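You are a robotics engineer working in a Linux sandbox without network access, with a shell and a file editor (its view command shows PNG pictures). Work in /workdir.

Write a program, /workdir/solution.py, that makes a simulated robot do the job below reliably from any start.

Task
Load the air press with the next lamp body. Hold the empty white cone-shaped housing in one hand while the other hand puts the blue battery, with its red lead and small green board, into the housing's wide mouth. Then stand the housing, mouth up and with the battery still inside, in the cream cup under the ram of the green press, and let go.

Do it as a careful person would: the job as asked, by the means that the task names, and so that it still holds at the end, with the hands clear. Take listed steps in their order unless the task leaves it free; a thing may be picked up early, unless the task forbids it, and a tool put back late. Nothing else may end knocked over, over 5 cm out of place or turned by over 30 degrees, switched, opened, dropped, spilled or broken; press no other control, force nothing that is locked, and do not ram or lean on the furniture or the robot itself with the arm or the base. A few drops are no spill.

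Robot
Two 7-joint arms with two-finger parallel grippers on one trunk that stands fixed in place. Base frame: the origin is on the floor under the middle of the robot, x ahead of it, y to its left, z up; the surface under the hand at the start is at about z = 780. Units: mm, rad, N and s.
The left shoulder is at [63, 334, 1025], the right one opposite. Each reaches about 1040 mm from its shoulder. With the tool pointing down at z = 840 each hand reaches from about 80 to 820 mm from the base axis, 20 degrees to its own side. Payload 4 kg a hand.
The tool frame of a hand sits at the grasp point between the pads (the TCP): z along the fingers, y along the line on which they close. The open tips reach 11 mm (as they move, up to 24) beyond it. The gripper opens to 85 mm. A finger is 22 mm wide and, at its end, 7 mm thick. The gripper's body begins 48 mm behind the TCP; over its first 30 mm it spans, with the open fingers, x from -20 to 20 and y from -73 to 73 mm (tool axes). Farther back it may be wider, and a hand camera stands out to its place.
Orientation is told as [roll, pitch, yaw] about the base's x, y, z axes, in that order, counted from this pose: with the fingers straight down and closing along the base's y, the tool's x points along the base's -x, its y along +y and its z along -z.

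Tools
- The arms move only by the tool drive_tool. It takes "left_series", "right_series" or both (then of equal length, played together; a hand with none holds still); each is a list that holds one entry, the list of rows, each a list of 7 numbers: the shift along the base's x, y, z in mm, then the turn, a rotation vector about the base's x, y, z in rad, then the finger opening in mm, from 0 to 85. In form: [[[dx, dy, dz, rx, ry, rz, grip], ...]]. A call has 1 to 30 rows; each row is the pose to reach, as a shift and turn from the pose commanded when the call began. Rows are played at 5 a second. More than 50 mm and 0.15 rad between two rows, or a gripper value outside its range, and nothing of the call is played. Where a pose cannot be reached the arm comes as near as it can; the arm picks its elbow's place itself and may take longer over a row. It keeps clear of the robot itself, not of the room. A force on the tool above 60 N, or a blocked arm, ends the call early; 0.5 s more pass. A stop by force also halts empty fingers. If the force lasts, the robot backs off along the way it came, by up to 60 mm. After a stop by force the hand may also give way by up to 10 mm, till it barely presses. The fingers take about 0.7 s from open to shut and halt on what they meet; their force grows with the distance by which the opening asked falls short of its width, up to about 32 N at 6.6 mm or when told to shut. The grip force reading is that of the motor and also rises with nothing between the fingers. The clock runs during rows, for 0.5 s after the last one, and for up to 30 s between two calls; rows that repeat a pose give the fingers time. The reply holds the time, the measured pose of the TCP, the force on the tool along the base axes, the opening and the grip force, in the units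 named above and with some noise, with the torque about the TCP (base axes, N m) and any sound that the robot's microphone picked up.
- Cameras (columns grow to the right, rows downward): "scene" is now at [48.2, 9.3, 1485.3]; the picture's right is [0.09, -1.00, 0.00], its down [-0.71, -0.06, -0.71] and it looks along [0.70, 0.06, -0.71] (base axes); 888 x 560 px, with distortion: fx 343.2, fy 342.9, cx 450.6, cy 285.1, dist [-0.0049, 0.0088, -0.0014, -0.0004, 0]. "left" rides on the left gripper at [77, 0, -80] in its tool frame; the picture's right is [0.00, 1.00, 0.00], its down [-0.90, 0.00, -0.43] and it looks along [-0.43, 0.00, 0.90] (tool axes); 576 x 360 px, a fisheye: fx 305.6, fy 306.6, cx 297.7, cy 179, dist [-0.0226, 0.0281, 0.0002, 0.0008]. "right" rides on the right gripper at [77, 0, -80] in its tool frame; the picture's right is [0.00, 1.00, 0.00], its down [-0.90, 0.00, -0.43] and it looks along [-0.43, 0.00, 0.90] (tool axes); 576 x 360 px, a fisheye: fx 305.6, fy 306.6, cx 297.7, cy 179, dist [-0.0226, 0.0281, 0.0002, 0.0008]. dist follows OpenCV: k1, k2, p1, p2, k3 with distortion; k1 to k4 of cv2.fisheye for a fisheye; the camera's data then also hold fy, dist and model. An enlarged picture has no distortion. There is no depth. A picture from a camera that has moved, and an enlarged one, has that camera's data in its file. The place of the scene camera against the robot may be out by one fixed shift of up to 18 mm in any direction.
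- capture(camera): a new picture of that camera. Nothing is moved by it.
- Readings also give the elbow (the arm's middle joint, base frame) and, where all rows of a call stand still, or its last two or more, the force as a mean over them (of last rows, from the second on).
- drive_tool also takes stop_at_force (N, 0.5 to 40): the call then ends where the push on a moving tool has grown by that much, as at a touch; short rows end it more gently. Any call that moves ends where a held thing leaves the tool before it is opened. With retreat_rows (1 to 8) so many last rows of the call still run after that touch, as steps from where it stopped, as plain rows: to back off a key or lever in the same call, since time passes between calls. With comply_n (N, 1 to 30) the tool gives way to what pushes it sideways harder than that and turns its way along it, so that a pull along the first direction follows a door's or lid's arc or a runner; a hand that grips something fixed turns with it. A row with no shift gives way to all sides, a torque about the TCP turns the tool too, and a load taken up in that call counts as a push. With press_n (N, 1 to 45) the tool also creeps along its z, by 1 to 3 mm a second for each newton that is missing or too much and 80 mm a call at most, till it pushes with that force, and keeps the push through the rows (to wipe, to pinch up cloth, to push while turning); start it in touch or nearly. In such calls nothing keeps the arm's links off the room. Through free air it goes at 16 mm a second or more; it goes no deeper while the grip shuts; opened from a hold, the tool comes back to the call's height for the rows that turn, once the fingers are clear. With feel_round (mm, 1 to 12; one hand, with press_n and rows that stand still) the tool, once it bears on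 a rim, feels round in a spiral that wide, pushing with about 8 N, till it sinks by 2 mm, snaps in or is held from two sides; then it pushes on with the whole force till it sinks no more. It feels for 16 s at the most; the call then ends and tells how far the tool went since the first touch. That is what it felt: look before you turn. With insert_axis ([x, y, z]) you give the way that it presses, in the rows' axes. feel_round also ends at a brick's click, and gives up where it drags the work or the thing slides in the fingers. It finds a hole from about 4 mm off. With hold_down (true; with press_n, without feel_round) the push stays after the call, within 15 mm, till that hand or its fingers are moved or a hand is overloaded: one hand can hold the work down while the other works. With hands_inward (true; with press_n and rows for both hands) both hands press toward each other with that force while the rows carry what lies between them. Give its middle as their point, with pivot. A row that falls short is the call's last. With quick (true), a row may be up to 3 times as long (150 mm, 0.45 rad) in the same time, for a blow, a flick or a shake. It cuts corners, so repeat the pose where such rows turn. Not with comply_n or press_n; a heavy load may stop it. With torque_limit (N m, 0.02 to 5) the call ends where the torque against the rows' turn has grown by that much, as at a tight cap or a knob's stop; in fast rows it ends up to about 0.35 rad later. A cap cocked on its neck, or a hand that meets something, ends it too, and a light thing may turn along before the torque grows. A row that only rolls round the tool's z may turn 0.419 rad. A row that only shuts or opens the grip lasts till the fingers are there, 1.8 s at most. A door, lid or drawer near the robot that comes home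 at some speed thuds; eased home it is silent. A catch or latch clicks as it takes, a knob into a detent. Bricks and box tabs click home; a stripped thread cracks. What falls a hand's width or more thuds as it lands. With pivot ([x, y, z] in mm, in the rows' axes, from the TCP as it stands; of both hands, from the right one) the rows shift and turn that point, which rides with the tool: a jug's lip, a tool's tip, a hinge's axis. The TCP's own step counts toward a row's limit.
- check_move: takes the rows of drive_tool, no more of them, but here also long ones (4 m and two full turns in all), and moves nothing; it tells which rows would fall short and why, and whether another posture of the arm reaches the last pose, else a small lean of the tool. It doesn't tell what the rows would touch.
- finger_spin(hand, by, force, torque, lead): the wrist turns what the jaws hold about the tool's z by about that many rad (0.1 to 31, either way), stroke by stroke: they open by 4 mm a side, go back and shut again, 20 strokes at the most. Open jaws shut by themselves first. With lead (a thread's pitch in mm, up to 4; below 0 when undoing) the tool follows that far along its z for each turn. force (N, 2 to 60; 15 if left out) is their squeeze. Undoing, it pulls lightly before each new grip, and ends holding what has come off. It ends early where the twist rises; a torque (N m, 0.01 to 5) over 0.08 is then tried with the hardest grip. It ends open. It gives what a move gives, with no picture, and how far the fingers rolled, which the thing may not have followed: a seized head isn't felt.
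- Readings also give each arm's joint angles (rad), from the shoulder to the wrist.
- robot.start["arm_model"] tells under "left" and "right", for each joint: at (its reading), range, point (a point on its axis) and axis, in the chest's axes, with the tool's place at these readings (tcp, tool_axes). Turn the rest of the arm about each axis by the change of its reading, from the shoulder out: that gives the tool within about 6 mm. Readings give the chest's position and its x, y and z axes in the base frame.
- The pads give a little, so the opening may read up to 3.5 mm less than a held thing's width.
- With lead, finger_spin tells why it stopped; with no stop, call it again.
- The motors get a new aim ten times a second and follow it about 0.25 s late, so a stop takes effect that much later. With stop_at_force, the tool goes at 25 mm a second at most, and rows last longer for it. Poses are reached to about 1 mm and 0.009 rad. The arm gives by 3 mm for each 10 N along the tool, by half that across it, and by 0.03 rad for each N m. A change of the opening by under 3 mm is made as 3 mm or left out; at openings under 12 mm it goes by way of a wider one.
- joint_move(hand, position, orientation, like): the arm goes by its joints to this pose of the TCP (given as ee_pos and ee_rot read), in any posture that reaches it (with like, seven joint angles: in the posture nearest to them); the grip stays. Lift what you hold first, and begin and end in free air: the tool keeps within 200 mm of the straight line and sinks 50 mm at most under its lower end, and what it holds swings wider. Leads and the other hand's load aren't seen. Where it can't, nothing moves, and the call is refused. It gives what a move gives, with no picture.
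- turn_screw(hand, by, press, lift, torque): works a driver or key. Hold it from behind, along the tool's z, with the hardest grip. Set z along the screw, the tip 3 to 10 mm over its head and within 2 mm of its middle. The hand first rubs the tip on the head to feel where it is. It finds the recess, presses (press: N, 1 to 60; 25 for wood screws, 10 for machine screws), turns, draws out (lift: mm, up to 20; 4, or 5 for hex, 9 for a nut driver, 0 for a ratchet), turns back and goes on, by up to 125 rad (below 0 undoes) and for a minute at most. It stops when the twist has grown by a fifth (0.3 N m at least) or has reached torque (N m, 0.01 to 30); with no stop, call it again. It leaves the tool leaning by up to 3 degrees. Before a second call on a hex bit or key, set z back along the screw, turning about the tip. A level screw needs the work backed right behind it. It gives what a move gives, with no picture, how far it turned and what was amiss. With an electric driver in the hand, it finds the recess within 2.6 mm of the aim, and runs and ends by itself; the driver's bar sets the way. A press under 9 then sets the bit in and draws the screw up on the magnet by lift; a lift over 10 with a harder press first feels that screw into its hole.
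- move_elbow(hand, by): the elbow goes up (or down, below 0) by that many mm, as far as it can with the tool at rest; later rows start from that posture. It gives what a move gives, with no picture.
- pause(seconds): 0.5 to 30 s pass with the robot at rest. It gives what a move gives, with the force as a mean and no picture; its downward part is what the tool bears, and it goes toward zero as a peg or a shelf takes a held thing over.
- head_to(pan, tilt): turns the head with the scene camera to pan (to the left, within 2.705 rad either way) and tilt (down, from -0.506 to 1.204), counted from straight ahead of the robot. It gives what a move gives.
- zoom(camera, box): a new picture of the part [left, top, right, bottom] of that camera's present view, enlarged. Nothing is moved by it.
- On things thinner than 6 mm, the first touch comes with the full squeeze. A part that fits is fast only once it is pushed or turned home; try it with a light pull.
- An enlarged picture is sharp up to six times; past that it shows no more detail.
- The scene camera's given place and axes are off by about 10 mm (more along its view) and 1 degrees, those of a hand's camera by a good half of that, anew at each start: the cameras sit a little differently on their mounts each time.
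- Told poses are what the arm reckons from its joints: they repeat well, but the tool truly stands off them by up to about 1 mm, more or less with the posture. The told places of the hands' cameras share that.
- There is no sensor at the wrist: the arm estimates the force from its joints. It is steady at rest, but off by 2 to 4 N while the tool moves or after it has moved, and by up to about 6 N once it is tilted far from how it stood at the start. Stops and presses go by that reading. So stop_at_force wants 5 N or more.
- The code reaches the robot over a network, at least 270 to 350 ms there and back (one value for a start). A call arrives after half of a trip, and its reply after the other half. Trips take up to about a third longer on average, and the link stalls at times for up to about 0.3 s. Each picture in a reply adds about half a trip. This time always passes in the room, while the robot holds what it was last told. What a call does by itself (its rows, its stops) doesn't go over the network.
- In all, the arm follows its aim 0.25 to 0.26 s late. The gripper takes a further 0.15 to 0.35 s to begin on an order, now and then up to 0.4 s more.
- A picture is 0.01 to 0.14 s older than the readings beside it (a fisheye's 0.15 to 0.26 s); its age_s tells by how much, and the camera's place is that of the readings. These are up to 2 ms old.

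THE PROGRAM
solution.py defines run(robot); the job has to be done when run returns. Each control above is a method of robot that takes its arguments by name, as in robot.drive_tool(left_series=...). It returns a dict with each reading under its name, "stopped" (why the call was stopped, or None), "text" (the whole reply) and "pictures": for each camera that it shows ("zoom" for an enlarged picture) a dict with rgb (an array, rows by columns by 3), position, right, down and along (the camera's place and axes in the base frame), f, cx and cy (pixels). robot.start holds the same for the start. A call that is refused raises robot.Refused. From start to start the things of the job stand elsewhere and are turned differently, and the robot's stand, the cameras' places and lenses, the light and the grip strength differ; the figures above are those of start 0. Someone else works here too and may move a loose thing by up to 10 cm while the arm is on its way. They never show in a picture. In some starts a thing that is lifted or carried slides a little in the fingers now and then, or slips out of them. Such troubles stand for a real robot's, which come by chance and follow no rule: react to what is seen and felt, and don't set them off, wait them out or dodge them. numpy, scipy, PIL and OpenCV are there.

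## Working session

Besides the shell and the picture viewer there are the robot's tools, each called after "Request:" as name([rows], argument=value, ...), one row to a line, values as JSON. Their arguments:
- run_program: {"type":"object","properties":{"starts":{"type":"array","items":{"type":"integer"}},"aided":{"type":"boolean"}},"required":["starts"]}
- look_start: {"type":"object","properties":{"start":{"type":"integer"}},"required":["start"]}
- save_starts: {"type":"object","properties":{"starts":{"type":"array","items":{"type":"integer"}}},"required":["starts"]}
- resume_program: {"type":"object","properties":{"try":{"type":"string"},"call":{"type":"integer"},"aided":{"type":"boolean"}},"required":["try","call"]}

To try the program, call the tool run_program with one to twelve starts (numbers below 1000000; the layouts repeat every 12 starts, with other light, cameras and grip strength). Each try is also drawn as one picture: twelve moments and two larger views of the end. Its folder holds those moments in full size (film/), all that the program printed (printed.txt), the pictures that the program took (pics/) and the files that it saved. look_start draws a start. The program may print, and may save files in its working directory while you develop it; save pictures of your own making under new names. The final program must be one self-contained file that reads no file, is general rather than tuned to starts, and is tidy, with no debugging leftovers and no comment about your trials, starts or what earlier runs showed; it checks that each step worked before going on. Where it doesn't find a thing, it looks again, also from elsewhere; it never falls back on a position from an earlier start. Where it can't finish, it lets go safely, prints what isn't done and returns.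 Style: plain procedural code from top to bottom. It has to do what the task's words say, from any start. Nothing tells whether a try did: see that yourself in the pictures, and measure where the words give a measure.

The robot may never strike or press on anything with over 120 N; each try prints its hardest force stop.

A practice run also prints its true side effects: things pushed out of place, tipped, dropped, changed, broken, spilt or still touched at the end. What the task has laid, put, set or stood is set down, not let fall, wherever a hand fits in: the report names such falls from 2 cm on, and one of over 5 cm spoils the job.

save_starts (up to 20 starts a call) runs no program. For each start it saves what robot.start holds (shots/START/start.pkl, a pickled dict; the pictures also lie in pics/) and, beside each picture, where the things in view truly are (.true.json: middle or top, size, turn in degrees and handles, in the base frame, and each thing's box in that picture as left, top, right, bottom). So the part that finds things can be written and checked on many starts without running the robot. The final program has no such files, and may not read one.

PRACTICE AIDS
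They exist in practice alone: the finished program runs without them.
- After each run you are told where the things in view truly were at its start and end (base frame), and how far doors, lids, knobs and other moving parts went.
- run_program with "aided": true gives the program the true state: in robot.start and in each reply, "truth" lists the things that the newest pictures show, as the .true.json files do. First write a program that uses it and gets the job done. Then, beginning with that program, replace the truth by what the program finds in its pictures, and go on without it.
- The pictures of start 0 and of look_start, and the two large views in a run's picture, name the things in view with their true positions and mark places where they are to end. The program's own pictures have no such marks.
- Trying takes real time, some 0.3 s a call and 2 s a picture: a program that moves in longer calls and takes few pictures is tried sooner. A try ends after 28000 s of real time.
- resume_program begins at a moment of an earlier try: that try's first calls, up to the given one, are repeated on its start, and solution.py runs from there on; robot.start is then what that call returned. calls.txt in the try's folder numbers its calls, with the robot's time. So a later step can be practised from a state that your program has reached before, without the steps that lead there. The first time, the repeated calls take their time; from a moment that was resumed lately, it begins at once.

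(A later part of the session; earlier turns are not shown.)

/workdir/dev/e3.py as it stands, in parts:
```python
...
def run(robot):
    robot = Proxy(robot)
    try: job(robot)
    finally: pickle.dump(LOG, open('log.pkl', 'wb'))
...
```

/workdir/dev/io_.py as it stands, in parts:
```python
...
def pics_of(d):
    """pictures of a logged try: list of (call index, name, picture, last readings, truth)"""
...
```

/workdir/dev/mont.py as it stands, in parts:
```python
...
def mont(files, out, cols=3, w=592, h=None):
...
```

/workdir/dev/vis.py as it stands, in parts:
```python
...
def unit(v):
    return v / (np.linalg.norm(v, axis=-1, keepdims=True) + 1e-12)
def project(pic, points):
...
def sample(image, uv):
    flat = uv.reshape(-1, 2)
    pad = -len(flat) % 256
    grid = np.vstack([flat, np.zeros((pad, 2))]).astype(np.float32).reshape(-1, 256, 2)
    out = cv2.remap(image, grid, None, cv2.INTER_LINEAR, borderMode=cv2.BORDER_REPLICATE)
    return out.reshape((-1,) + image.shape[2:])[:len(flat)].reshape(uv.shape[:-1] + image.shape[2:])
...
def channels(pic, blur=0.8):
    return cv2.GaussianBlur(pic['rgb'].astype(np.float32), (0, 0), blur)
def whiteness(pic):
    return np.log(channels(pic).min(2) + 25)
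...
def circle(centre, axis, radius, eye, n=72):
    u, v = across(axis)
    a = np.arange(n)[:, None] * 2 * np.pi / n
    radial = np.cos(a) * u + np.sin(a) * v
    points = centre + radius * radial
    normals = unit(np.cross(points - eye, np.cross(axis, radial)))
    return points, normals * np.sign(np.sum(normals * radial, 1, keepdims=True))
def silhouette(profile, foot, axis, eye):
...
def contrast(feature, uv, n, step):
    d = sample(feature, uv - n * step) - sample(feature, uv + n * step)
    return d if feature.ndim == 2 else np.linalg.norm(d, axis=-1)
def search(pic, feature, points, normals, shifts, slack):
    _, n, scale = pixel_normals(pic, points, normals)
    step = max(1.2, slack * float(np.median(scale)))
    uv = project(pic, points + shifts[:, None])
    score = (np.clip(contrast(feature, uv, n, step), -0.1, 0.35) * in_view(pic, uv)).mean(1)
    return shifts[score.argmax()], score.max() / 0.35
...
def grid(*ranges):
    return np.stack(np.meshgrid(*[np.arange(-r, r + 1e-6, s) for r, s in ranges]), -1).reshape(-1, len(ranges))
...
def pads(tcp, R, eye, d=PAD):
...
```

```bash
cd /workdir; cat dev/vis.py; cat dev/io_.py; cat dev/kin.py; cat dev/mont.py
```

```text
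import numpy as np, cv2
from scipy.optimize import least_squares
from scipy.spatial.transform import Rotation as Rot
UP = np.array([0.0, 0.0, 1.0])
HOUSING = np.array([(12.3, 0), (12.3, 9), (16.0, 14), (17.2, 24), (18.6, 30), (20.0, 36), (21.9, 42), (24.1, 48), (26.7, 54), (29.6, 60), (32.5, 66), (33.4, 69), (33.2, 71.7)])
CELL = np.array([(9.1, 0.3), (9.1, 64.7)])
def unit(v):
    return v / (np.linalg.norm(v, axis=-1, keepdims=True) + 1e-12)
def project(pic, points):
    d = np.asarray(points, float) - pic['position']
    x, y, z = d @ pic['right'], d @ pic['down'], d @ pic['along']
    k = pic.get('dist')
    if pic.get('model') == 'fisheye':
        r = np.hypot(x, y) + 1e-9
        t = np.arctan2(r, z)
        s = t * np.polyval([k[3], k[2], k[1], k[0], 1], t * t) / r
        x, y = x * s, y * s
    else:
        z = np.maximum(z, 1.0)
        x, y = x / z, y / z
        if k is not None:
            r2 = np.minimum(x * x + y * y, 4.0)
            s = np.polyval([k[4], k[1], k[0], 1], r2)
            x, y = (x * s + 2 * k[2] * x * y + k[3] * (r2 + 2 * x * x), y * s + 2 * k[3] * x * y + k[2] * (r2 + 2 * y * y))
    return np.stack([pic['f'] * x + pic['cx'], pic.get('fy', pic['f']) * y + pic['cy']], -1)
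def sample(image, uv):
    flat = uv.reshape(-1, 2)
    pad = -len(flat) % 256
    grid = np.vstack([flat, np.zeros((pad, 2))]).astype(np.float32).reshape(-1, 256, 2)
    out = cv2.remap(image, grid, None, cv2.INTER_LINEAR, borderMode=cv2.BORDER_REPLICATE)
    return out.reshape((-1,) + image.shape[2:])[:len(flat)].reshape(uv.shape[:-1] + image.shape[2:])
def in_view(pic, uv, margin=2):
    h, w = pic['rgb'].shape[:2]
    return (uv[..., 0] > margin) & (uv[..., 0] < w - 1 - margin) & (uv[..., 1] > margin) & (uv[..., 1] < h - 1 - margin)
def channels(pic, blur=0.8):
    return cv2.GaussianBlur(pic['rgb'].astype(np.float32), (0, 0), blur)
def whiteness(pic):
    return np.log(channels(pic).min(2) + 25)
def blueness(pic):
    c = channels(pic)
    return np.clip(2 * (c[..., 2] - c[..., :2].max(2)) / (c[..., 2] + 25), 0, 1)
def creaminess(pic):
    return np.log(channels(pic)[..., 0] + 25)
def across(axis):
    u = unit(np.cross(axis, [0.3, 0.8, 0.52]))
    return u, np.cross(axis, u)
def circle(centre, axis, radius, eye, n=72):
    u, v = across(axis)
    a = np.arange(n)[:, None] * 2 * np.pi / n
    radial = np.cos(a) * u + np.sin(a) * v
    points = centre + radius * radial
    normals = unit(np.cross(points - eye, np.cross(axis, radial)))
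    return points, normals * np.sign(np.sum(normals * radial, 1, keepdims=True))
def silhouette(profile, foot, axis, eye):
    h = np.linspace(profile[0, 1], profile[-1, 1], 40)
    r = np.interp(h, profile[:, 1], profile[:, 0])
    slope = np.gradient(r, h)
    high = (eye - foot) @ axis
    toward = eye - foot - high * axis
    c = (r + slope * (high - h)) / (np.linalg.norm(toward) + 1e-6)
    ok = np.abs(c) < 1
    parts = [circle(foot + h[i] * axis, axis, r[i], eye, int(3 * r[i])) for i in (0, -1)]
    for side in (-1, 1):
        radial = np.outer(c[ok], unit(toward)) + np.outer(side * np.sqrt(1 - c[ok] ** 2), np.cross(axis, unit(toward)))
        parts.append((foot + np.outer(h[ok], axis) + r[ok, None] * radial, unit(radial - np.outer(slope[ok], axis))))
    points, normals = (np.vstack(p) for p in zip(*parts))
    ray = points[:, None] - foot + np.arange(-80, 80, 1.0)[:, None] * unit(points - eye)[:, None]
    along = ray @ axis
    off = np.linalg.norm(ray - along[..., None] * axis, axis=-1)
    clear = (off > np.interp(along, profile[:, 1], profile[:, 0], 0, 0) - 0.25).all(1)
    return points[clear], normals[clear]
def pixel_normals(pic, points, normals):
    """Pixel places of outline points, their outward normals there, and pixels per mm."""
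    uv = project(pic, points)
    tangent = unit(project(pic, points + 0.1 * np.cross(normals, unit(points - pic['position']))) - uv)
    out = project(pic, points + 0.1 * normals) - uv
    n = np.stack([tangent[..., 1], -tangent[..., 0]], -1)
    scale = np.sum(n * out, -1) * 10
    return uv, n * np.sign(scale)[..., None], np.abs(scale)
def contrast(feature, uv, n, step):
    d = sample(feature, uv - n * step) - sample(feature, uv + n * step)
    return d if feature.ndim == 2 else np.linalg.norm(d, axis=-1)
def search(pic, feature, points, normals, shifts, slack):
    _, n, scale = pixel_normals(pic, points, normals)
    step = max(1.2, slack * float(np.median(scale)))
    uv = project(pic, points + shifts[:, None])
    score = (np.clip(contrast(feature, uv, n, step), -0.1, 0.35) * in_view(pic, uv)).mean(1)
    return shifts[score.argmax()], score.max() / 0.35
def edges(pic, feature, points, normals, reach):
    uv, n, scale = pixel_normals(pic, points, normals)
    width = max(3.0, reach * float(np.median(scale)))
    t = np.arange(-width, width + 0.01, 0.25)
    c = contrast(feature, uv[:, None] + t[:, None] * n[:, None], n[:, None], 1.0)
    best = (np.minimum(c, 0.15 + 0.3 * c) * np.exp(-0.7 * (t / width) ** 2)).argmax(1)
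    found = uv + t[best, None] * n
    good = (c[np.arange(len(c)), best] > 0.04) & (best > 0) & (best < len(t) - 1) & in_view(pic, found)
    return found, n, scale, good, in_view(pic, uv)
def fit(pic, feature, outline, place, axis, sd_place=(30, 30, 30), sd_tilt=1e-4, reaches=(4, 2.5, 1.5, 1.2)):
    place0, axis0 = place, axis
    for reach in reaches:
        points, normals = outline(place, axis, pic['position'])
        found, n, scale, good, seen = edges(pic, feature, points, normals, reach)
        if good.sum() < 12:
            return place, axis, 0.0
        u, v = across(axis)
        def moved(x):
            turn = Rot.from_rotvec((x[3] * u + x[4] * v) / 50).as_matrix()
            return place + x[:3], turn @ axis, place + x[:3] + (points - place) @ turn.T
        def misses(x):
            return np.sum((project(pic, moved(x)[2]) - found) * n, 1) / scale
        def cost(x):
            m = misses(x)[good] / (reach / 4)
            p, a, _ = moved(x)
            return np.r_[np.sign(m) * np.sqrt(np.log1p(m * m)), (p - place0) / sd_place, (a - axis0) / sd_tilt]
        x = least_squares(cost, np.zeros(5), max_nfev=15).x
        near = np.abs(misses(x)) < np.maximum(0.6, 0.7 / scale)
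        place, axis, _ = moved(x)
    return place, axis, float((good & near).sum() / max(seen.sum(), 1))
def grid(*ranges):
    return np.stack(np.meshgrid(*[np.arange(-r, r + 1e-6, s) for r, s in ranges]), -1).reshape(-1, len(ranges))
PAD = dict(y0=42.6, y1=43.6, y2=50.0, z0=-24.0, z1=11.0, x=11.0)
def pads(tcp, R, eye, d=PAD):
    y0, y1, y2, z0, z1, x = (d[k] for k in ('y0', 'y1', 'y2', 'z0', 'z1', 'x'))
    lines = [((x, y1, z0 + 1), (x, y1, z1 - 1), 12), ((x, y2, z0 + 1), (x, y2, z1 - 1), 12), ((x, y1 + 1, z1), (x, y2 - 1, z1), 8),
             ((x, y1 + 1, z0), (x, y2 - 1, z0), 5), ((x - 3, y0, z1), (5 - x, y0, z1), 8), ((-x, y0, z0 + 5), (-x, y0, z1 - 5), 8)]
    points, tangents = [], []
    for side in (-1, 1):
        for a, b, n in lines:
            points += list(tcp + (np.linspace(a, b, n) * [1, side, 1]) @ R.T)
            tangents += [R @ (np.subtract(b, a) * [1, side, 1])] * n
    points = np.array(points)
    return points, unit(np.cross(tangents, points - eye))
import json, numpy as np, cv2
def load(path):
    path = path.replace('.png','')
    d = json.load(open(path + '.json'))
    for k in ('position','right','down','along','dist'):
        if k in d: d[k] = np.array(d[k], float)
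    d['rgb'] = cv2.imread(path + '.png')[..., ::-1].copy()
    return d
import pickle, glob
def pics_of(d):
    """pictures of a logged try: list of (call index, name, picture, last readings, truth)"""
    L = pickle.load(open(d + '/log.pkl', 'rb'))
    files = sorted(glob.glob(d + '/pics/*.png'))
    out = []; last = None
    first = {f.split('_')[-1][:-4]: f for f in files if '/000_' in f}
    rest = [f for f in files if '/000_' not in f]
    for i, (n, kw, r) in enumerate(L):
        if 'left_ee_pos' in r: last = r
        for c, p in r.get('pictures', {}).items():
            f = first[c] if i == 0 else rest.pop(0)
            assert f.endswith(c + '.png'), (f, c)
            p = dict(p); p['rgb'] = cv2.imread(f)[..., ::-1].copy(); p['file'] = f
            out.append((i, kw.get('camera', c) + ('Z' if c == 'zoom' else ''), p, last, {t['name']: t for t in r.get('truth', [])}))
    return out
import numpy as np, pickle
from scipy.spatial.transform import Rotation as Rot
from scipy.optimize import least_squares
def fk(m, q, chest=np.array([0, 0, 1024.8])):
    R = np.eye(3); t = np.zeros(3); pts = []
    for a, p, q0, qi in zip(m['axis'], m['point'], m['at'], q):
        a = np.array(a); p = np.array(p)
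        pts.append(R @ p + t + chest)
        Ri = Rot.from_rotvec(a / np.linalg.norm(a) * (qi - q0)).as_matrix()
        t = t + R @ (p - Ri @ p); R = R @ Ri
    return R @ np.array(m['tcp']) + t + chest, R @ np.array(m['tool_axes']).T, np.array(pts)
def ik(m, p, R, q0, w=0.5):
    lo, hi = np.array(m['range']).T
    def f(q):
        a, B, _ = fk(m, q)
        return np.r_[a - p, 300 * Rot.from_matrix(B @ R.T).as_rotvec(), w * (q - q0)]
    s = least_squares(f, np.clip(q0, lo + 1e-3, hi - 1e-3), bounds=(lo, hi))
    return s.x, np.linalg.norm(s.fun[:6])
import sys
from PIL import Image, ImageDraw
def mont(files, out, cols=3, w=592, h=None):
    ims=[Image.open(f).convert('RGB') for f in files]
    ims=[i.resize((w,int(i.height*w/i.width))) if h is None or i.height*w/i.width<=h else i.resize((int(i.width*h/i.height),h)) for i in ims]
    rows=[ims[i:i+cols] for i in range(0,len(ims),cols)]
    W=Image.new('RGB',(w*cols,sum(max(i.height for i in r) for r in rows)))
    y=0;k=0
    for r in rows:
        for j,i in enumerate(r):
            W.paste(i,(j*w,y)); ImageDraw.Draw(W).text((j*w+3,y+3),'/'.join(files[k].split('/')[-3::2]),fill=(255,255,0)); k+=1
        y+=max(i.height for i in r)
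    W.save(out)
if __name__=='__main__':
    mont(sys.argv[4:],sys.argv[1],int(sys.argv[2]),int(sys.argv[3]))
```

```bash
cd /workdir; python3 - <<'E'
import sys; sys.path.insert(0,'dev')
from io_ import *
P=pics_of('runs/006_start3')
for i,n,p,l,t in P: print(i,n,p['file'],p.get('model'),p['rgb'].shape,{k:(v['centre'],v.get('yaw'),v.get('tilt')) for k,v in t.items() if k in('fitted housing','battery')})
print(P[0][4].keys()); print(P[3][4]['fitted housing'], P[3][4]['battery'], P[3][4]['press nest'])
print({k:v for k,v in P[5][2].items() if k!='rgb'})
import subprocess
subprocess.run(['python3','dev/mont.py','/tmp/m.png','4','480']+[p['file'] for i,n,p,l,t in P])
E
```

```text
0 scene runs/006_start3/pics/000_scene.png radial (560, 888, 3) {'fitted housing': ([480.0, -50.0, 816.0], -90.0, 0), 'battery': ([650.0, 150.0, 812.0], -90.0, 0)}
0 right runs/006_start3/pics/000_right.png fisheye (360, 576, 3) {'fitted housing': ([480.0, -50.0, 816.0], -90.0, 0), 'battery': ([650.0, 150.0, 812.0], -90.0, 0)}
0 left runs/006_start3/pics/000_left.png fisheye (360, 576, 3) {'fitted housing': ([480.0, -50.0, 816.0], -90.0, 0), 'battery': ([650.0, 150.0, 812.0], -90.0, 0)}
4 scene runs/006_start3/pics/005_scene.png radial (560, 888, 3) {'fitted housing': ([480.0, -50.0, 816.0], -90.0, 0), 'battery': ([650.0, 150.0, 812.0], -90.0, 0)}
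6 right runs/006_start3/pics/007_right.png fisheye (360, 576, 3) {'fitted housing': ([480.0, -50.0, 816.0], -90.0, 0), 'battery': ([650.0, 150.0, 812.0], -90.0, 0)}
8 scene runs/006_start3/pics/009_scene.png radial (560, 888, 3) {'fitted housing': ([480.0, -50.0, 816.0], -90.0, 0), 'battery': ([650.0, 150.0, 812.0], -90.0, 0)}
10 right runs/006_start3/pics/011_right.png fisheye (360, 576, 3) {'fitted housing': ([480.0, -50.0, 816.0], -90.0, 0), 'battery': ([650.0, 150.0, 812.0], -90.0, 0)}
12 right runs/006_start3/pics/013_right.png fisheye (360, 576, 3) {'fitted housing': ([480.0, -50.0, 816.0], -90.0, 0), 'battery': ([650.0, 150.0, 812.0], -90.0, 0)}
17 right runs/006_start3/pics/020_right.png fisheye (360, 576, 3) {'fitted housing': ([451.0, 1.0, 846.0], -73.0, 2), 'battery': ([650.0, 150.0, 812.0], -90.0, 0)}
19 left runs/006_start3/pics/023_left.png fisheye (360, 576, 3) {'fitted housing': ([451.0, 1.0, 846.0], -73.0, 2), 'battery': ([650.0, 150.0, 812.0], -90.0, 0)}
21 left runs/006_start3/pics/025_left.png fisheye (360, 576, 3) {'fitted housing': ([451.0, 1.0, 846.0], -73.0, 2), 'battery': ([650.0, 150.0, 812.0], -90.0, 0)}
22 leftZ runs/006_start3/pics/026_zoom.png None (576, 576, 3) {'fitted housing': ([451.0, 1.0, 846.0], -73.0, 2), 'battery': ([650.0, 150.0, 812.0], -90.0, 0)}
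28 right runs/006_start3/pics/034_right.png fisheye (360, 576, 3) {'fitted housing': ([451.0, 1.0, 846.0], -73.0, 2), 'battery': ([450.0, -3.0, 928.0], -97.0, 0)}
29 left runs/006_start3/pics/035_left.png fisheye (360, 576, 3) {'fitted housing': ([451.0, 1.0, 846.0], -73.0, 2), 'battery': ([450.0, -3.0, 928.0], -97.0, 0)}
30 sceneZ runs/006_start3/pics/036_zoom.png None (562, 888, 3) {'fitted housing': ([451.0, 1.0, 846.0], -73.0, 2), 'battery': ([450.0, -3.0, 928.0], -97.0, 0)}
36 right runs/006_start3/pics/044_right.png fisheye (360, 576, 3) {'fitted housing': ([451.0, 1.0, 844.0], -73.0, 2), 'battery': ([451.0, -3.0, 847.0], -98.0, 7)}
39 right runs/006_start3/pics/048_right.png fisheye (360, 576, 3) {'fitted housing': ([625.0, -334.0, 954.0], -136.0, 2), 'battery': ([621.0, -336.0, 957.0], -162.0, 9)}
41 right runs/006_start3/pics/050_right.png fisheye (360, 576, 3) {'fitted housing': ([726.0, -296.0, 955.0], -136.0, 2), 'battery': ([722.0, -298.0, 958.0], -162.0, 8)}
45 right runs/006_start3/pics/055_right.png fisheye (360, 576, 3) {'fitted housing': ([726.0, -296.0, 907.0], -137.0, 0), 'battery': ([721.0, -297.0, 909.0], -164.0, 9)}
dict_keys(['fitted housing', 'battery', 'press nest', 'press ram', 'driver board', 'green press button', 'thin nylon block', 'air hose'])
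{'name': 'fitted housing', 'centre': [480.0, -50.0, 816.0], 'size': [67.0, 67.0, 72.0], 'yaw': -90.0, 'tilt': 0, 'foot_top_z': [780.0, 852.0]} {'name': 'battery', 'centre': [650.0, 150.0, 812.0], 'size': [18.0, 18.0, 65.0], 'yaw': -90.0, 'tilt': 0, 'foot_top_z': [780.0, 845.0]} {'name': 'press nest', 'top': [726.0, -296.0, 871.0], 'size': [38.0, 38.0], 'yaw': -78.0}
{'position': array([  47.3,  -10.2, 1484.1]), 'right': array([-0.0978, -0.9952,  0.    ]), 'down': array([-0.7125,  0.07  , -0.6982]), 'along': array([ 0.6949, -0.0683, -0.7159]), 'f': 468.7, 'cx': 450.6, 'cy': 285.1, 'fy': 468.2, 'dist': array([-0.0049,  0.0088, -0.0014, -0.0004,  0.    ]), 'model': 'radial', 'age_s': 0.04, 'file': 'runs/006_start3/pics/009_scene.png'}
```

View /tmp/m.png

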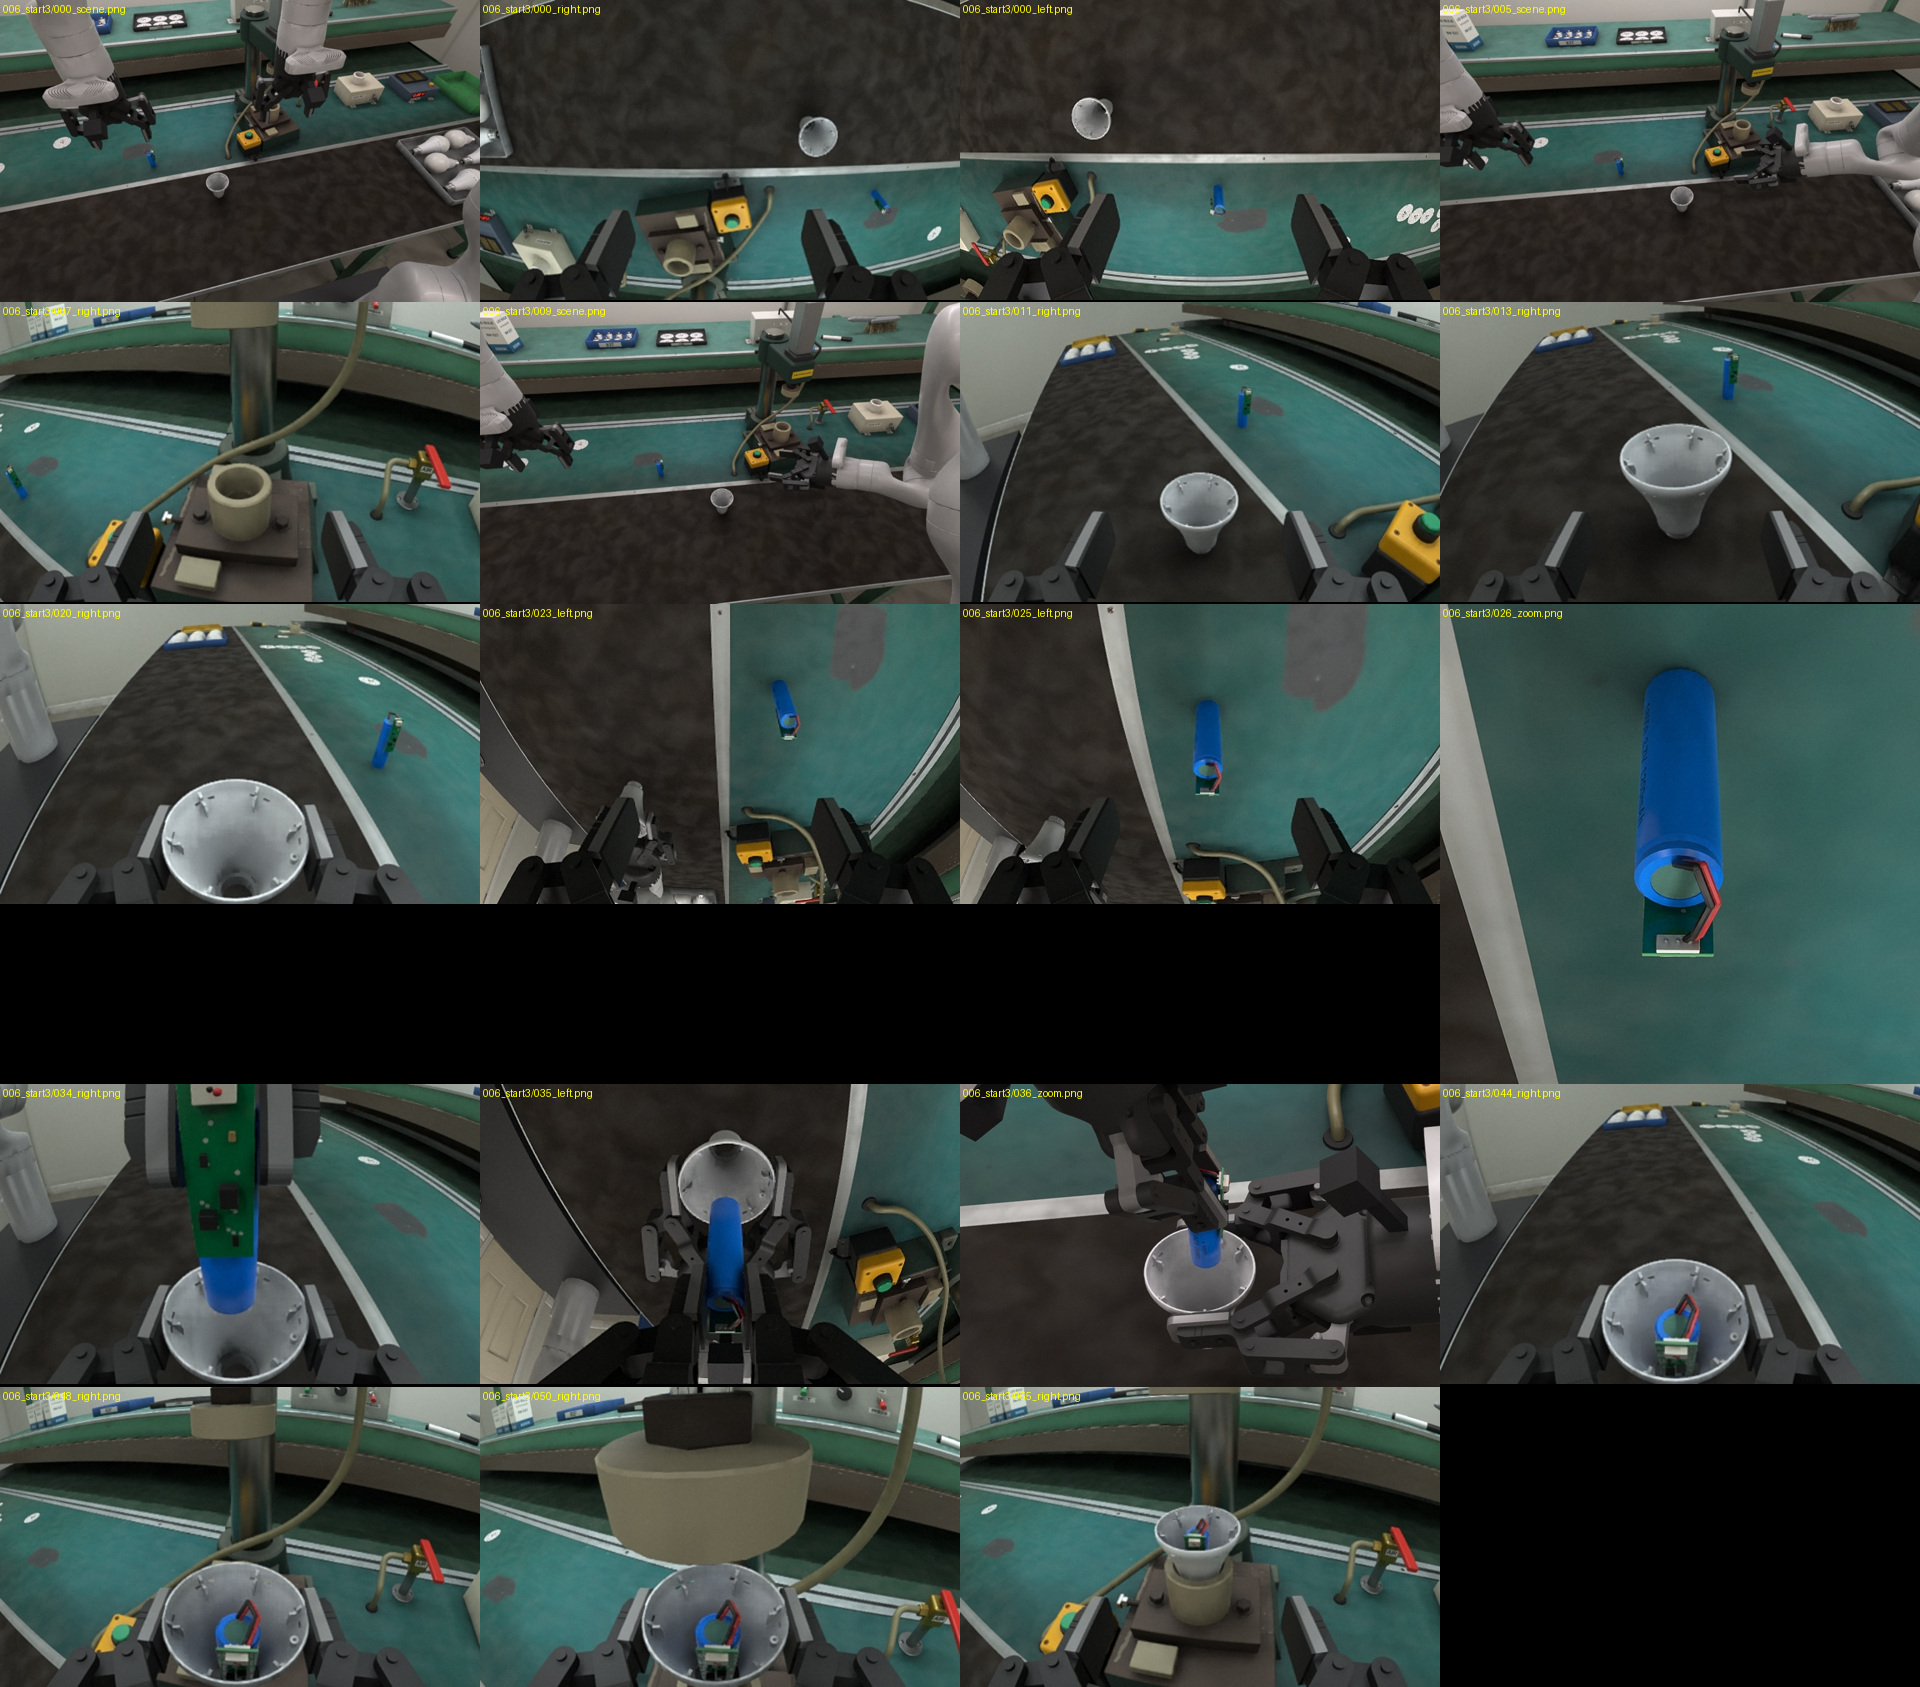

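```bash
cd /workdir; cat > dev/t1.py <<'E'
import sys,time; sys.path.insert(0,'dev')
from io_ import *; from vis import *
np.set_printoptions(precision=1,suppress=True,linewidth=200)
R0 = np.diag([-1.0, 1.0, -1.0])
def pose(l,h): return np.array(l[h+'_ee_pos'],float), Rot.from_euler('xyz',l[h+'_ee_rot']).as_matrix()@R0
def calib(pic,tcp,R,d=PAD):
    f=np.log(channels(pic)+15)
    pts,n=pads(tcp,R,pic['position'],d)
    A=np.array([pic['right'],pic['down'],pic['along']])
    s,sc=search(pic,f,pts,n,grid((12,1.5),(12,1.5),(14,2))@A,0.7)
    p,_,sup=fit(pic,f,lambda p,a,e:pads(p,R,e,d),tcp+s,UP,reaches=(1.5,1,1))
    return (tcp-p)@R,sup
def fixed(pic,R,off):
    q=dict(pic); q['position']=pic['position']+R@off; return q
def draw(pic,pts,k=2,col=(255,0,0)):
    im=cv2.resize(pic['rgb'],None,fx=k,fy=k,interpolation=cv2.INTER_CUBIC)
    for u,v in project(pic,pts): cv2.circle(im,(int((u+.5)*k),int((v+.5)*k)),1,col,-1)
    return im
if __name__=='__main__':
  ims=[]
  for s in range(1,13):
    P={(i,n):(p,l,t) for i,n,p,l,t in pics_of(f'runs/006_start{s}')}
    offs=[]
    for i in (6,10,12):
        p,l,t=P[i,'right']; o,sup=calib(p,*pose(l,'right')); offs.append(o)
    off=np.mean(offs,0)
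    out=[]
    for i in (10,12):
        p,l,t=P[i,'right']; tcp,R=pose(l,'right'); q=fixed(p,R,off)
        H=np.array(t['fitted housing']['centre'])-[0,0,36]
        f=whiteness(q); t0=time.time()
        ol=lambda p,a,e:silhouette(HOUSING,p,a,e)
        pts,n=ol(H,UP,q['position'])
        sh,sc=search(q,f,pts,n,grid((20,2),(20,2),(0,1)),1.5)
        a,_,sup=fit(q,f,ol,H+sh,UP)
        b,_,sup2=fit(q,f,ol,H+sh,UP,sd_place=(30,30,1e-2))
        hd=unit(R[:,2]*[1,1,0]); F=np.array([hd,np.cross(UP,hd),UP])
        out+=[F@(a-H),round(sup,2),(F@(b-H))[:2],round(sup2,2)]
        if i==12: ims.append(draw(q,ol(a,UP,q['position'])[0])[200:680,350:830])
    print(s,off,*out,round(time.time()-t0,2))
  cv2.imwrite('/tmp/m.png',np.vstack([np.hstack(ims[i:i+4]) for i in (0,4,8)])[...,::-1])
E
python3 dev/t1.py
```

```text
1 [  9.2  -4.3 -12.7] [-2.   2.1  4.6] 0.91 [1.7 2.2] 0.54 [-0.5  0.9  2.5] 0.89 [1.8 0.9] 0.63 0.13
2 [-1.9  4.7  2.4] [-2.  -0.4  4.4] 0.92 [ 1.3 -0.3] 0.56 [-0.6 -0.5  2.3] 0.92 [ 1.5 -0.4] 0.67 0.18
3 [8.1 5.3 2.6] [-2.9  2.7  4.4] 0.96 [0.1 3. ] 0.59 [-0.9  2.2  2.4] 0.98 [1.  2.3] 0.64 0.08
4 [-5.6 -7.3 11.9] [-1.7  1.7  4.7] 0.96 [1.8 1.5] 0.6 [-0.1  0.4  2.6] 0.96 [2.  0.2] 0.6 0.1
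5 [ 4.9 -2.5 -0.9] [-3.4  0.8  6.3] 0.94 [1.3 0.9] 0.54 [-1.3  0.6  3. ] 0.95 [1.2 0.6] 0.62 0.1
6 [-3.1  8.4 -2. ] [-1.3  0.   4.9] 0.89 [2.3 0.3] 0.55 [-0.1 -0.5  2.6] 0.88 [ 2.1 -0.4] 0.54 0.11
7 [-4.3  0.7  0.8] [-0.9 -1.4  4.3] 0.88 [ 2.5 -1.5] 0.54 [ 0.1 -0.5  2.8] 0.89 [ 2.5 -0.4] 0.56 0.2
8 [-2.9  0.2  4.2] [-1.5 -1.1  4.3] 0.96 [ 1.7 -1. ] 0.59 [ 0.1 -1.3  2.2] 0.93 [ 2.  -1.3] 0.7 0.1
9 [-5.2 -0.3  7.9] [-1.3  0.1  4.7] 0.92 [2.  0.2] 0.55 [-0.2  0.2  2.5] 0.92 [1.9 0.2] 0.6 0.1
10 [ 0.7 -2.3 11.1] [-1.8 -1.   5.7] 0.92 [ 1.9 -1. ] 0.53 [-0.5 -0.3  3.5] 0.91 [ 1.9 -0.3] 0.55 0.1
11 [0.5 0.9 4.3] [-0.6  3.   4.9] 0.9 [3.  3.3] 0.55 [0.6 2.5 2.8] 0.92 [2.8 2.5] 0.6 0.1
12 [3.6 1.4 0.7] [-2.3  0.5  5.8] 0.91 [1.9 0.5] 0.51 [-1.1 -0.2  3. ] 0.95 [ 1.2 -0.2] 0.63 0.1
```

View /tmp/m.png

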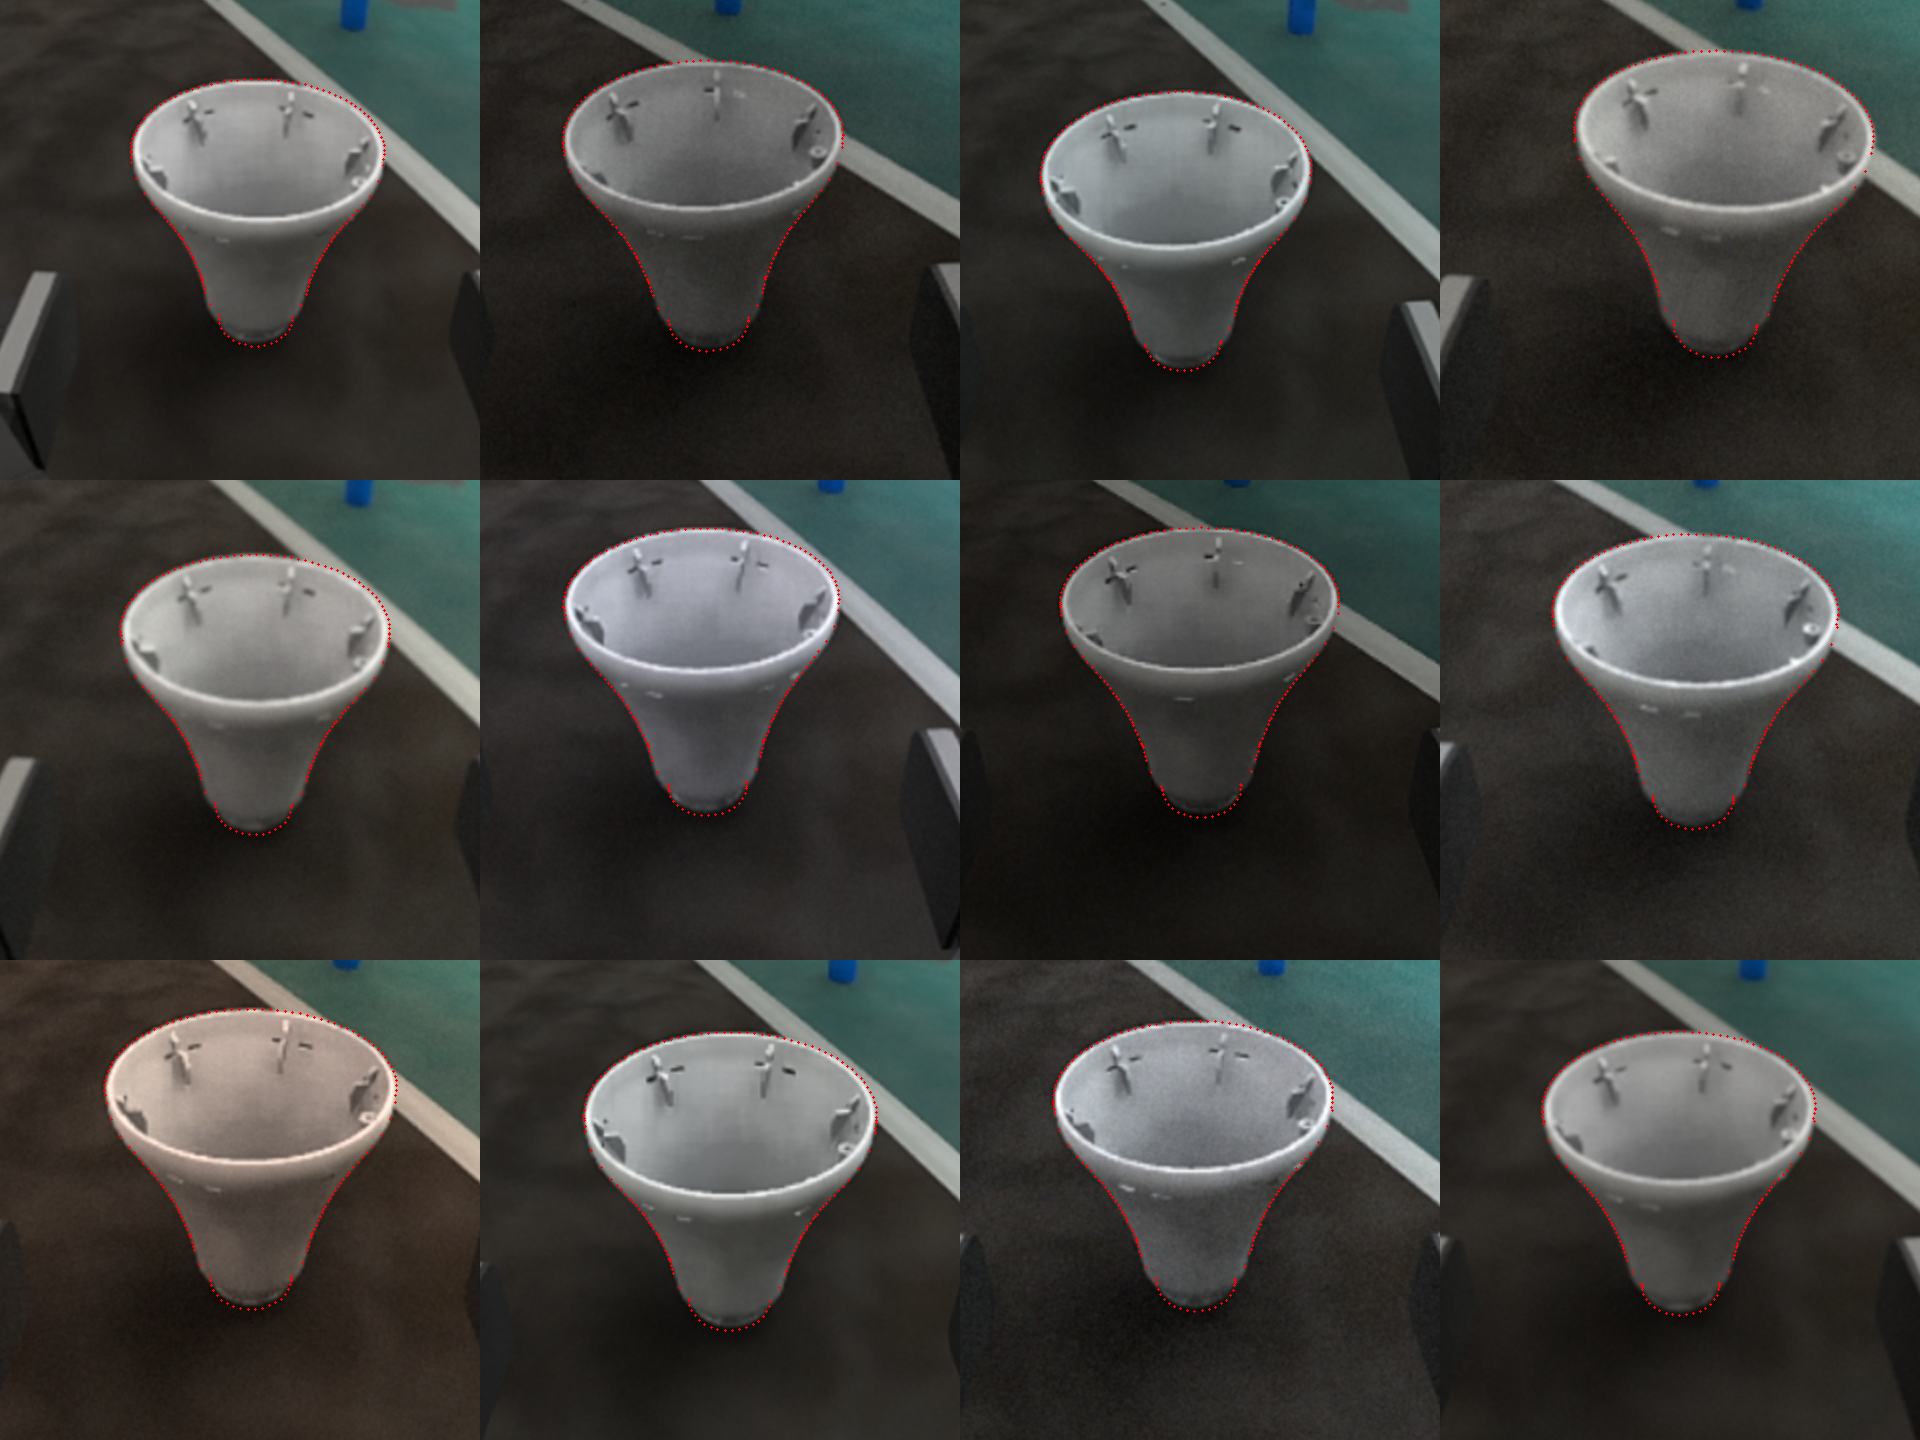

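```bash
cd /workdir; python3 - <<'E'
import re
s=open('dev/vis.py').read()
s=s.replace("return np.log(channels(pic).min(2) + 25)","return channels(pic).min(2) + 25")
s=s.replace("return np.clip(2 * (c[..., 2] - c[..., :2].max(2)) / (c[..., 2] + 25), 0, 1)","return np.clip(2 * (c[..., 2] - c[..., :2].max(2)) / (c[..., 2] + 25), -0.1, 0.6) + 0.6")
s=s.replace("return np.log(channels(pic)[..., 0] + 25)","return channels(pic)[..., 0] + 25")
s=s.replace('''    d = sample(feature, uv - n * step) - sample(feature, uv + n * step)
    return d if feature.ndim == 2 else np.linalg.norm(d, axis=-1)
''','''    inner, outer = sample(feature, uv - n * step), sample(feature, uv + n * step)
    if feature.ndim == 2:
        return inner - outer, (inner + outer) / 2
    return np.linalg.norm(inner - outer, axis=-1), (inner + outer).mean(-1) / 2
''')
s=s.replace("np.clip(contrast(feature, uv, n, step), -0.1, 0.35)","np.clip(np.divide(*contrast(feature, uv, n, step)), -0.1, 0.35)")
s=s.replace('''    c = contrast(feature, uv[:, None] + t[:, None] * n[:, None], n[:, None], 1.0)
''','''    c, level = contrast(feature, uv[:, None] + t[:, None] * n[:, None], n[:, None], 1.0)
    c = c / level.mean(1, keepdims=True)
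''')
open('dev/vis.py','w').write(s)
s=open('dev/t1.py').read()
s=s.replace("f=np.log(channels(pic)+15)","f=channels(pic)+15")
open('dev/t1.py','w').write(s)
E
python3 dev/t1.py; python3 - <<'E'
import sys; sys.path.insert(0,'/workdir/dev')
from t1 import *
ims=[]
for s in (1,3,5,7,9,11):
    P={(i,n):(p,l,t) for i,n,p,l,t in pics_of(f'/workdir/runs/006_start{s}')}
    for key,hw in (((0,'right'),40),((6,'right'),60)):
        p,l,t=P[key]
        N=np.array(P[6,'right'][2]['press nest']['top'])+[0,0,20]
        u,v=project(p,N).astype(int)
        c=cv2.getRectSubPix(p['rgb'],(2*hw,2*hw),(float(u),float(v)))
        c=np.clip(255*(c/255.)**0.7,0,255).astype(np.uint8)
        ims.append(cv2.resize(c,(450,450),interpolation=cv2.INTER_CUBIC))
cv2.imwrite('/tmp/m.png',np.vstack([np.hstack(ims[i:i+4]) for i in (0,4,8)])[...,::-1])
E
```

```text
1 [  9.2  -4.5 -12.7] [-0.2  2.2  2.9] 0.92 [2.6 2.5] 0.8 [0.4 1.  1.9] 0.92 [2.4 1.1] 0.8 0.1
2 [-1.9  4.6  2.3] [-0.9 -0.3  3.3] 0.92 [ 2.2 -0. ] 0.71 [ 0.  -0.4  1.8] 0.95 [ 1.8 -0.3] 0.78 0.15
3 [8.1 5.3 2.5] [-1.4  2.8  2.8] 0.97 [0.8 3. ] 0.83 [-0.4  2.3  2. ] 0.99 [1.3 2.4] 0.75 0.2
4 [-5.7 -7.3 11.9] [-0.1  1.6  3. ] 0.97 [2.6 1.5] 0.83 [0.5 0.3 2. ] 0.96 [2.3 0.2] 0.7 0.2
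5 [ 4.7 -2.7 -0.6] [-0.9  1.   3.9] 0.96 [2.7 1.4] 0.71 [-0.1  0.8  2. ] 0.97 [2.  0.9] 0.78 0.21
6 [-3.2  8.6 -1.7] [ 0.4 -0.1  3.4] 0.91 [3.8 0.3] 0.72 [ 0.8 -0.7  2. ] 0.9 [ 2.7 -0.6] 0.62 0.21
7 [-4.3  0.8  0.7] [-0.1 -1.5  3.6] 0.9 [ 3.2 -1.3] 0.58 [ 0.6 -0.6  2.4] 0.89 [ 2.8 -0.5] 0.59 0.22
8 [-3.   0.1  3.7] [-0.8 -1.1  3.1] 0.97 [ 2.1 -0.9] 0.8 [ 0.3 -1.3  1.6] 0.95 [ 1.9 -1.3] 0.84 0.16
9 [-5.1 -0.3  7.7] [-0.1  0.1  3.5] 0.94 [2.7 0.1] 0.64 [0.4 0.1 2.1] 0.91 [2.1 0.2] 0.6 0.16
10 [ 0.6 -2.4 11.2] [-0.4 -0.9  4.2] 0.95 [ 2.7 -0.8] 0.53 [ 0.1 -0.2  3.1] 0.92 [ 2.4 -0.2] 0.58 0.16
11 [0.6 0.9 4.2] [0.9 3.1 3.5] 0.94 [4.  3.6] 0.61 [1.  2.5 2.5] 0.93 [3.  2.5] 0.59 0.16
12 [3.6 1.5 0.7] [-0.3  0.4  3.9] 0.96 [3.6 1. ] 0.64 [-0.3 -0.3  2.4] 0.96 [ 1.7 -0.3] 0.65 0.13
```

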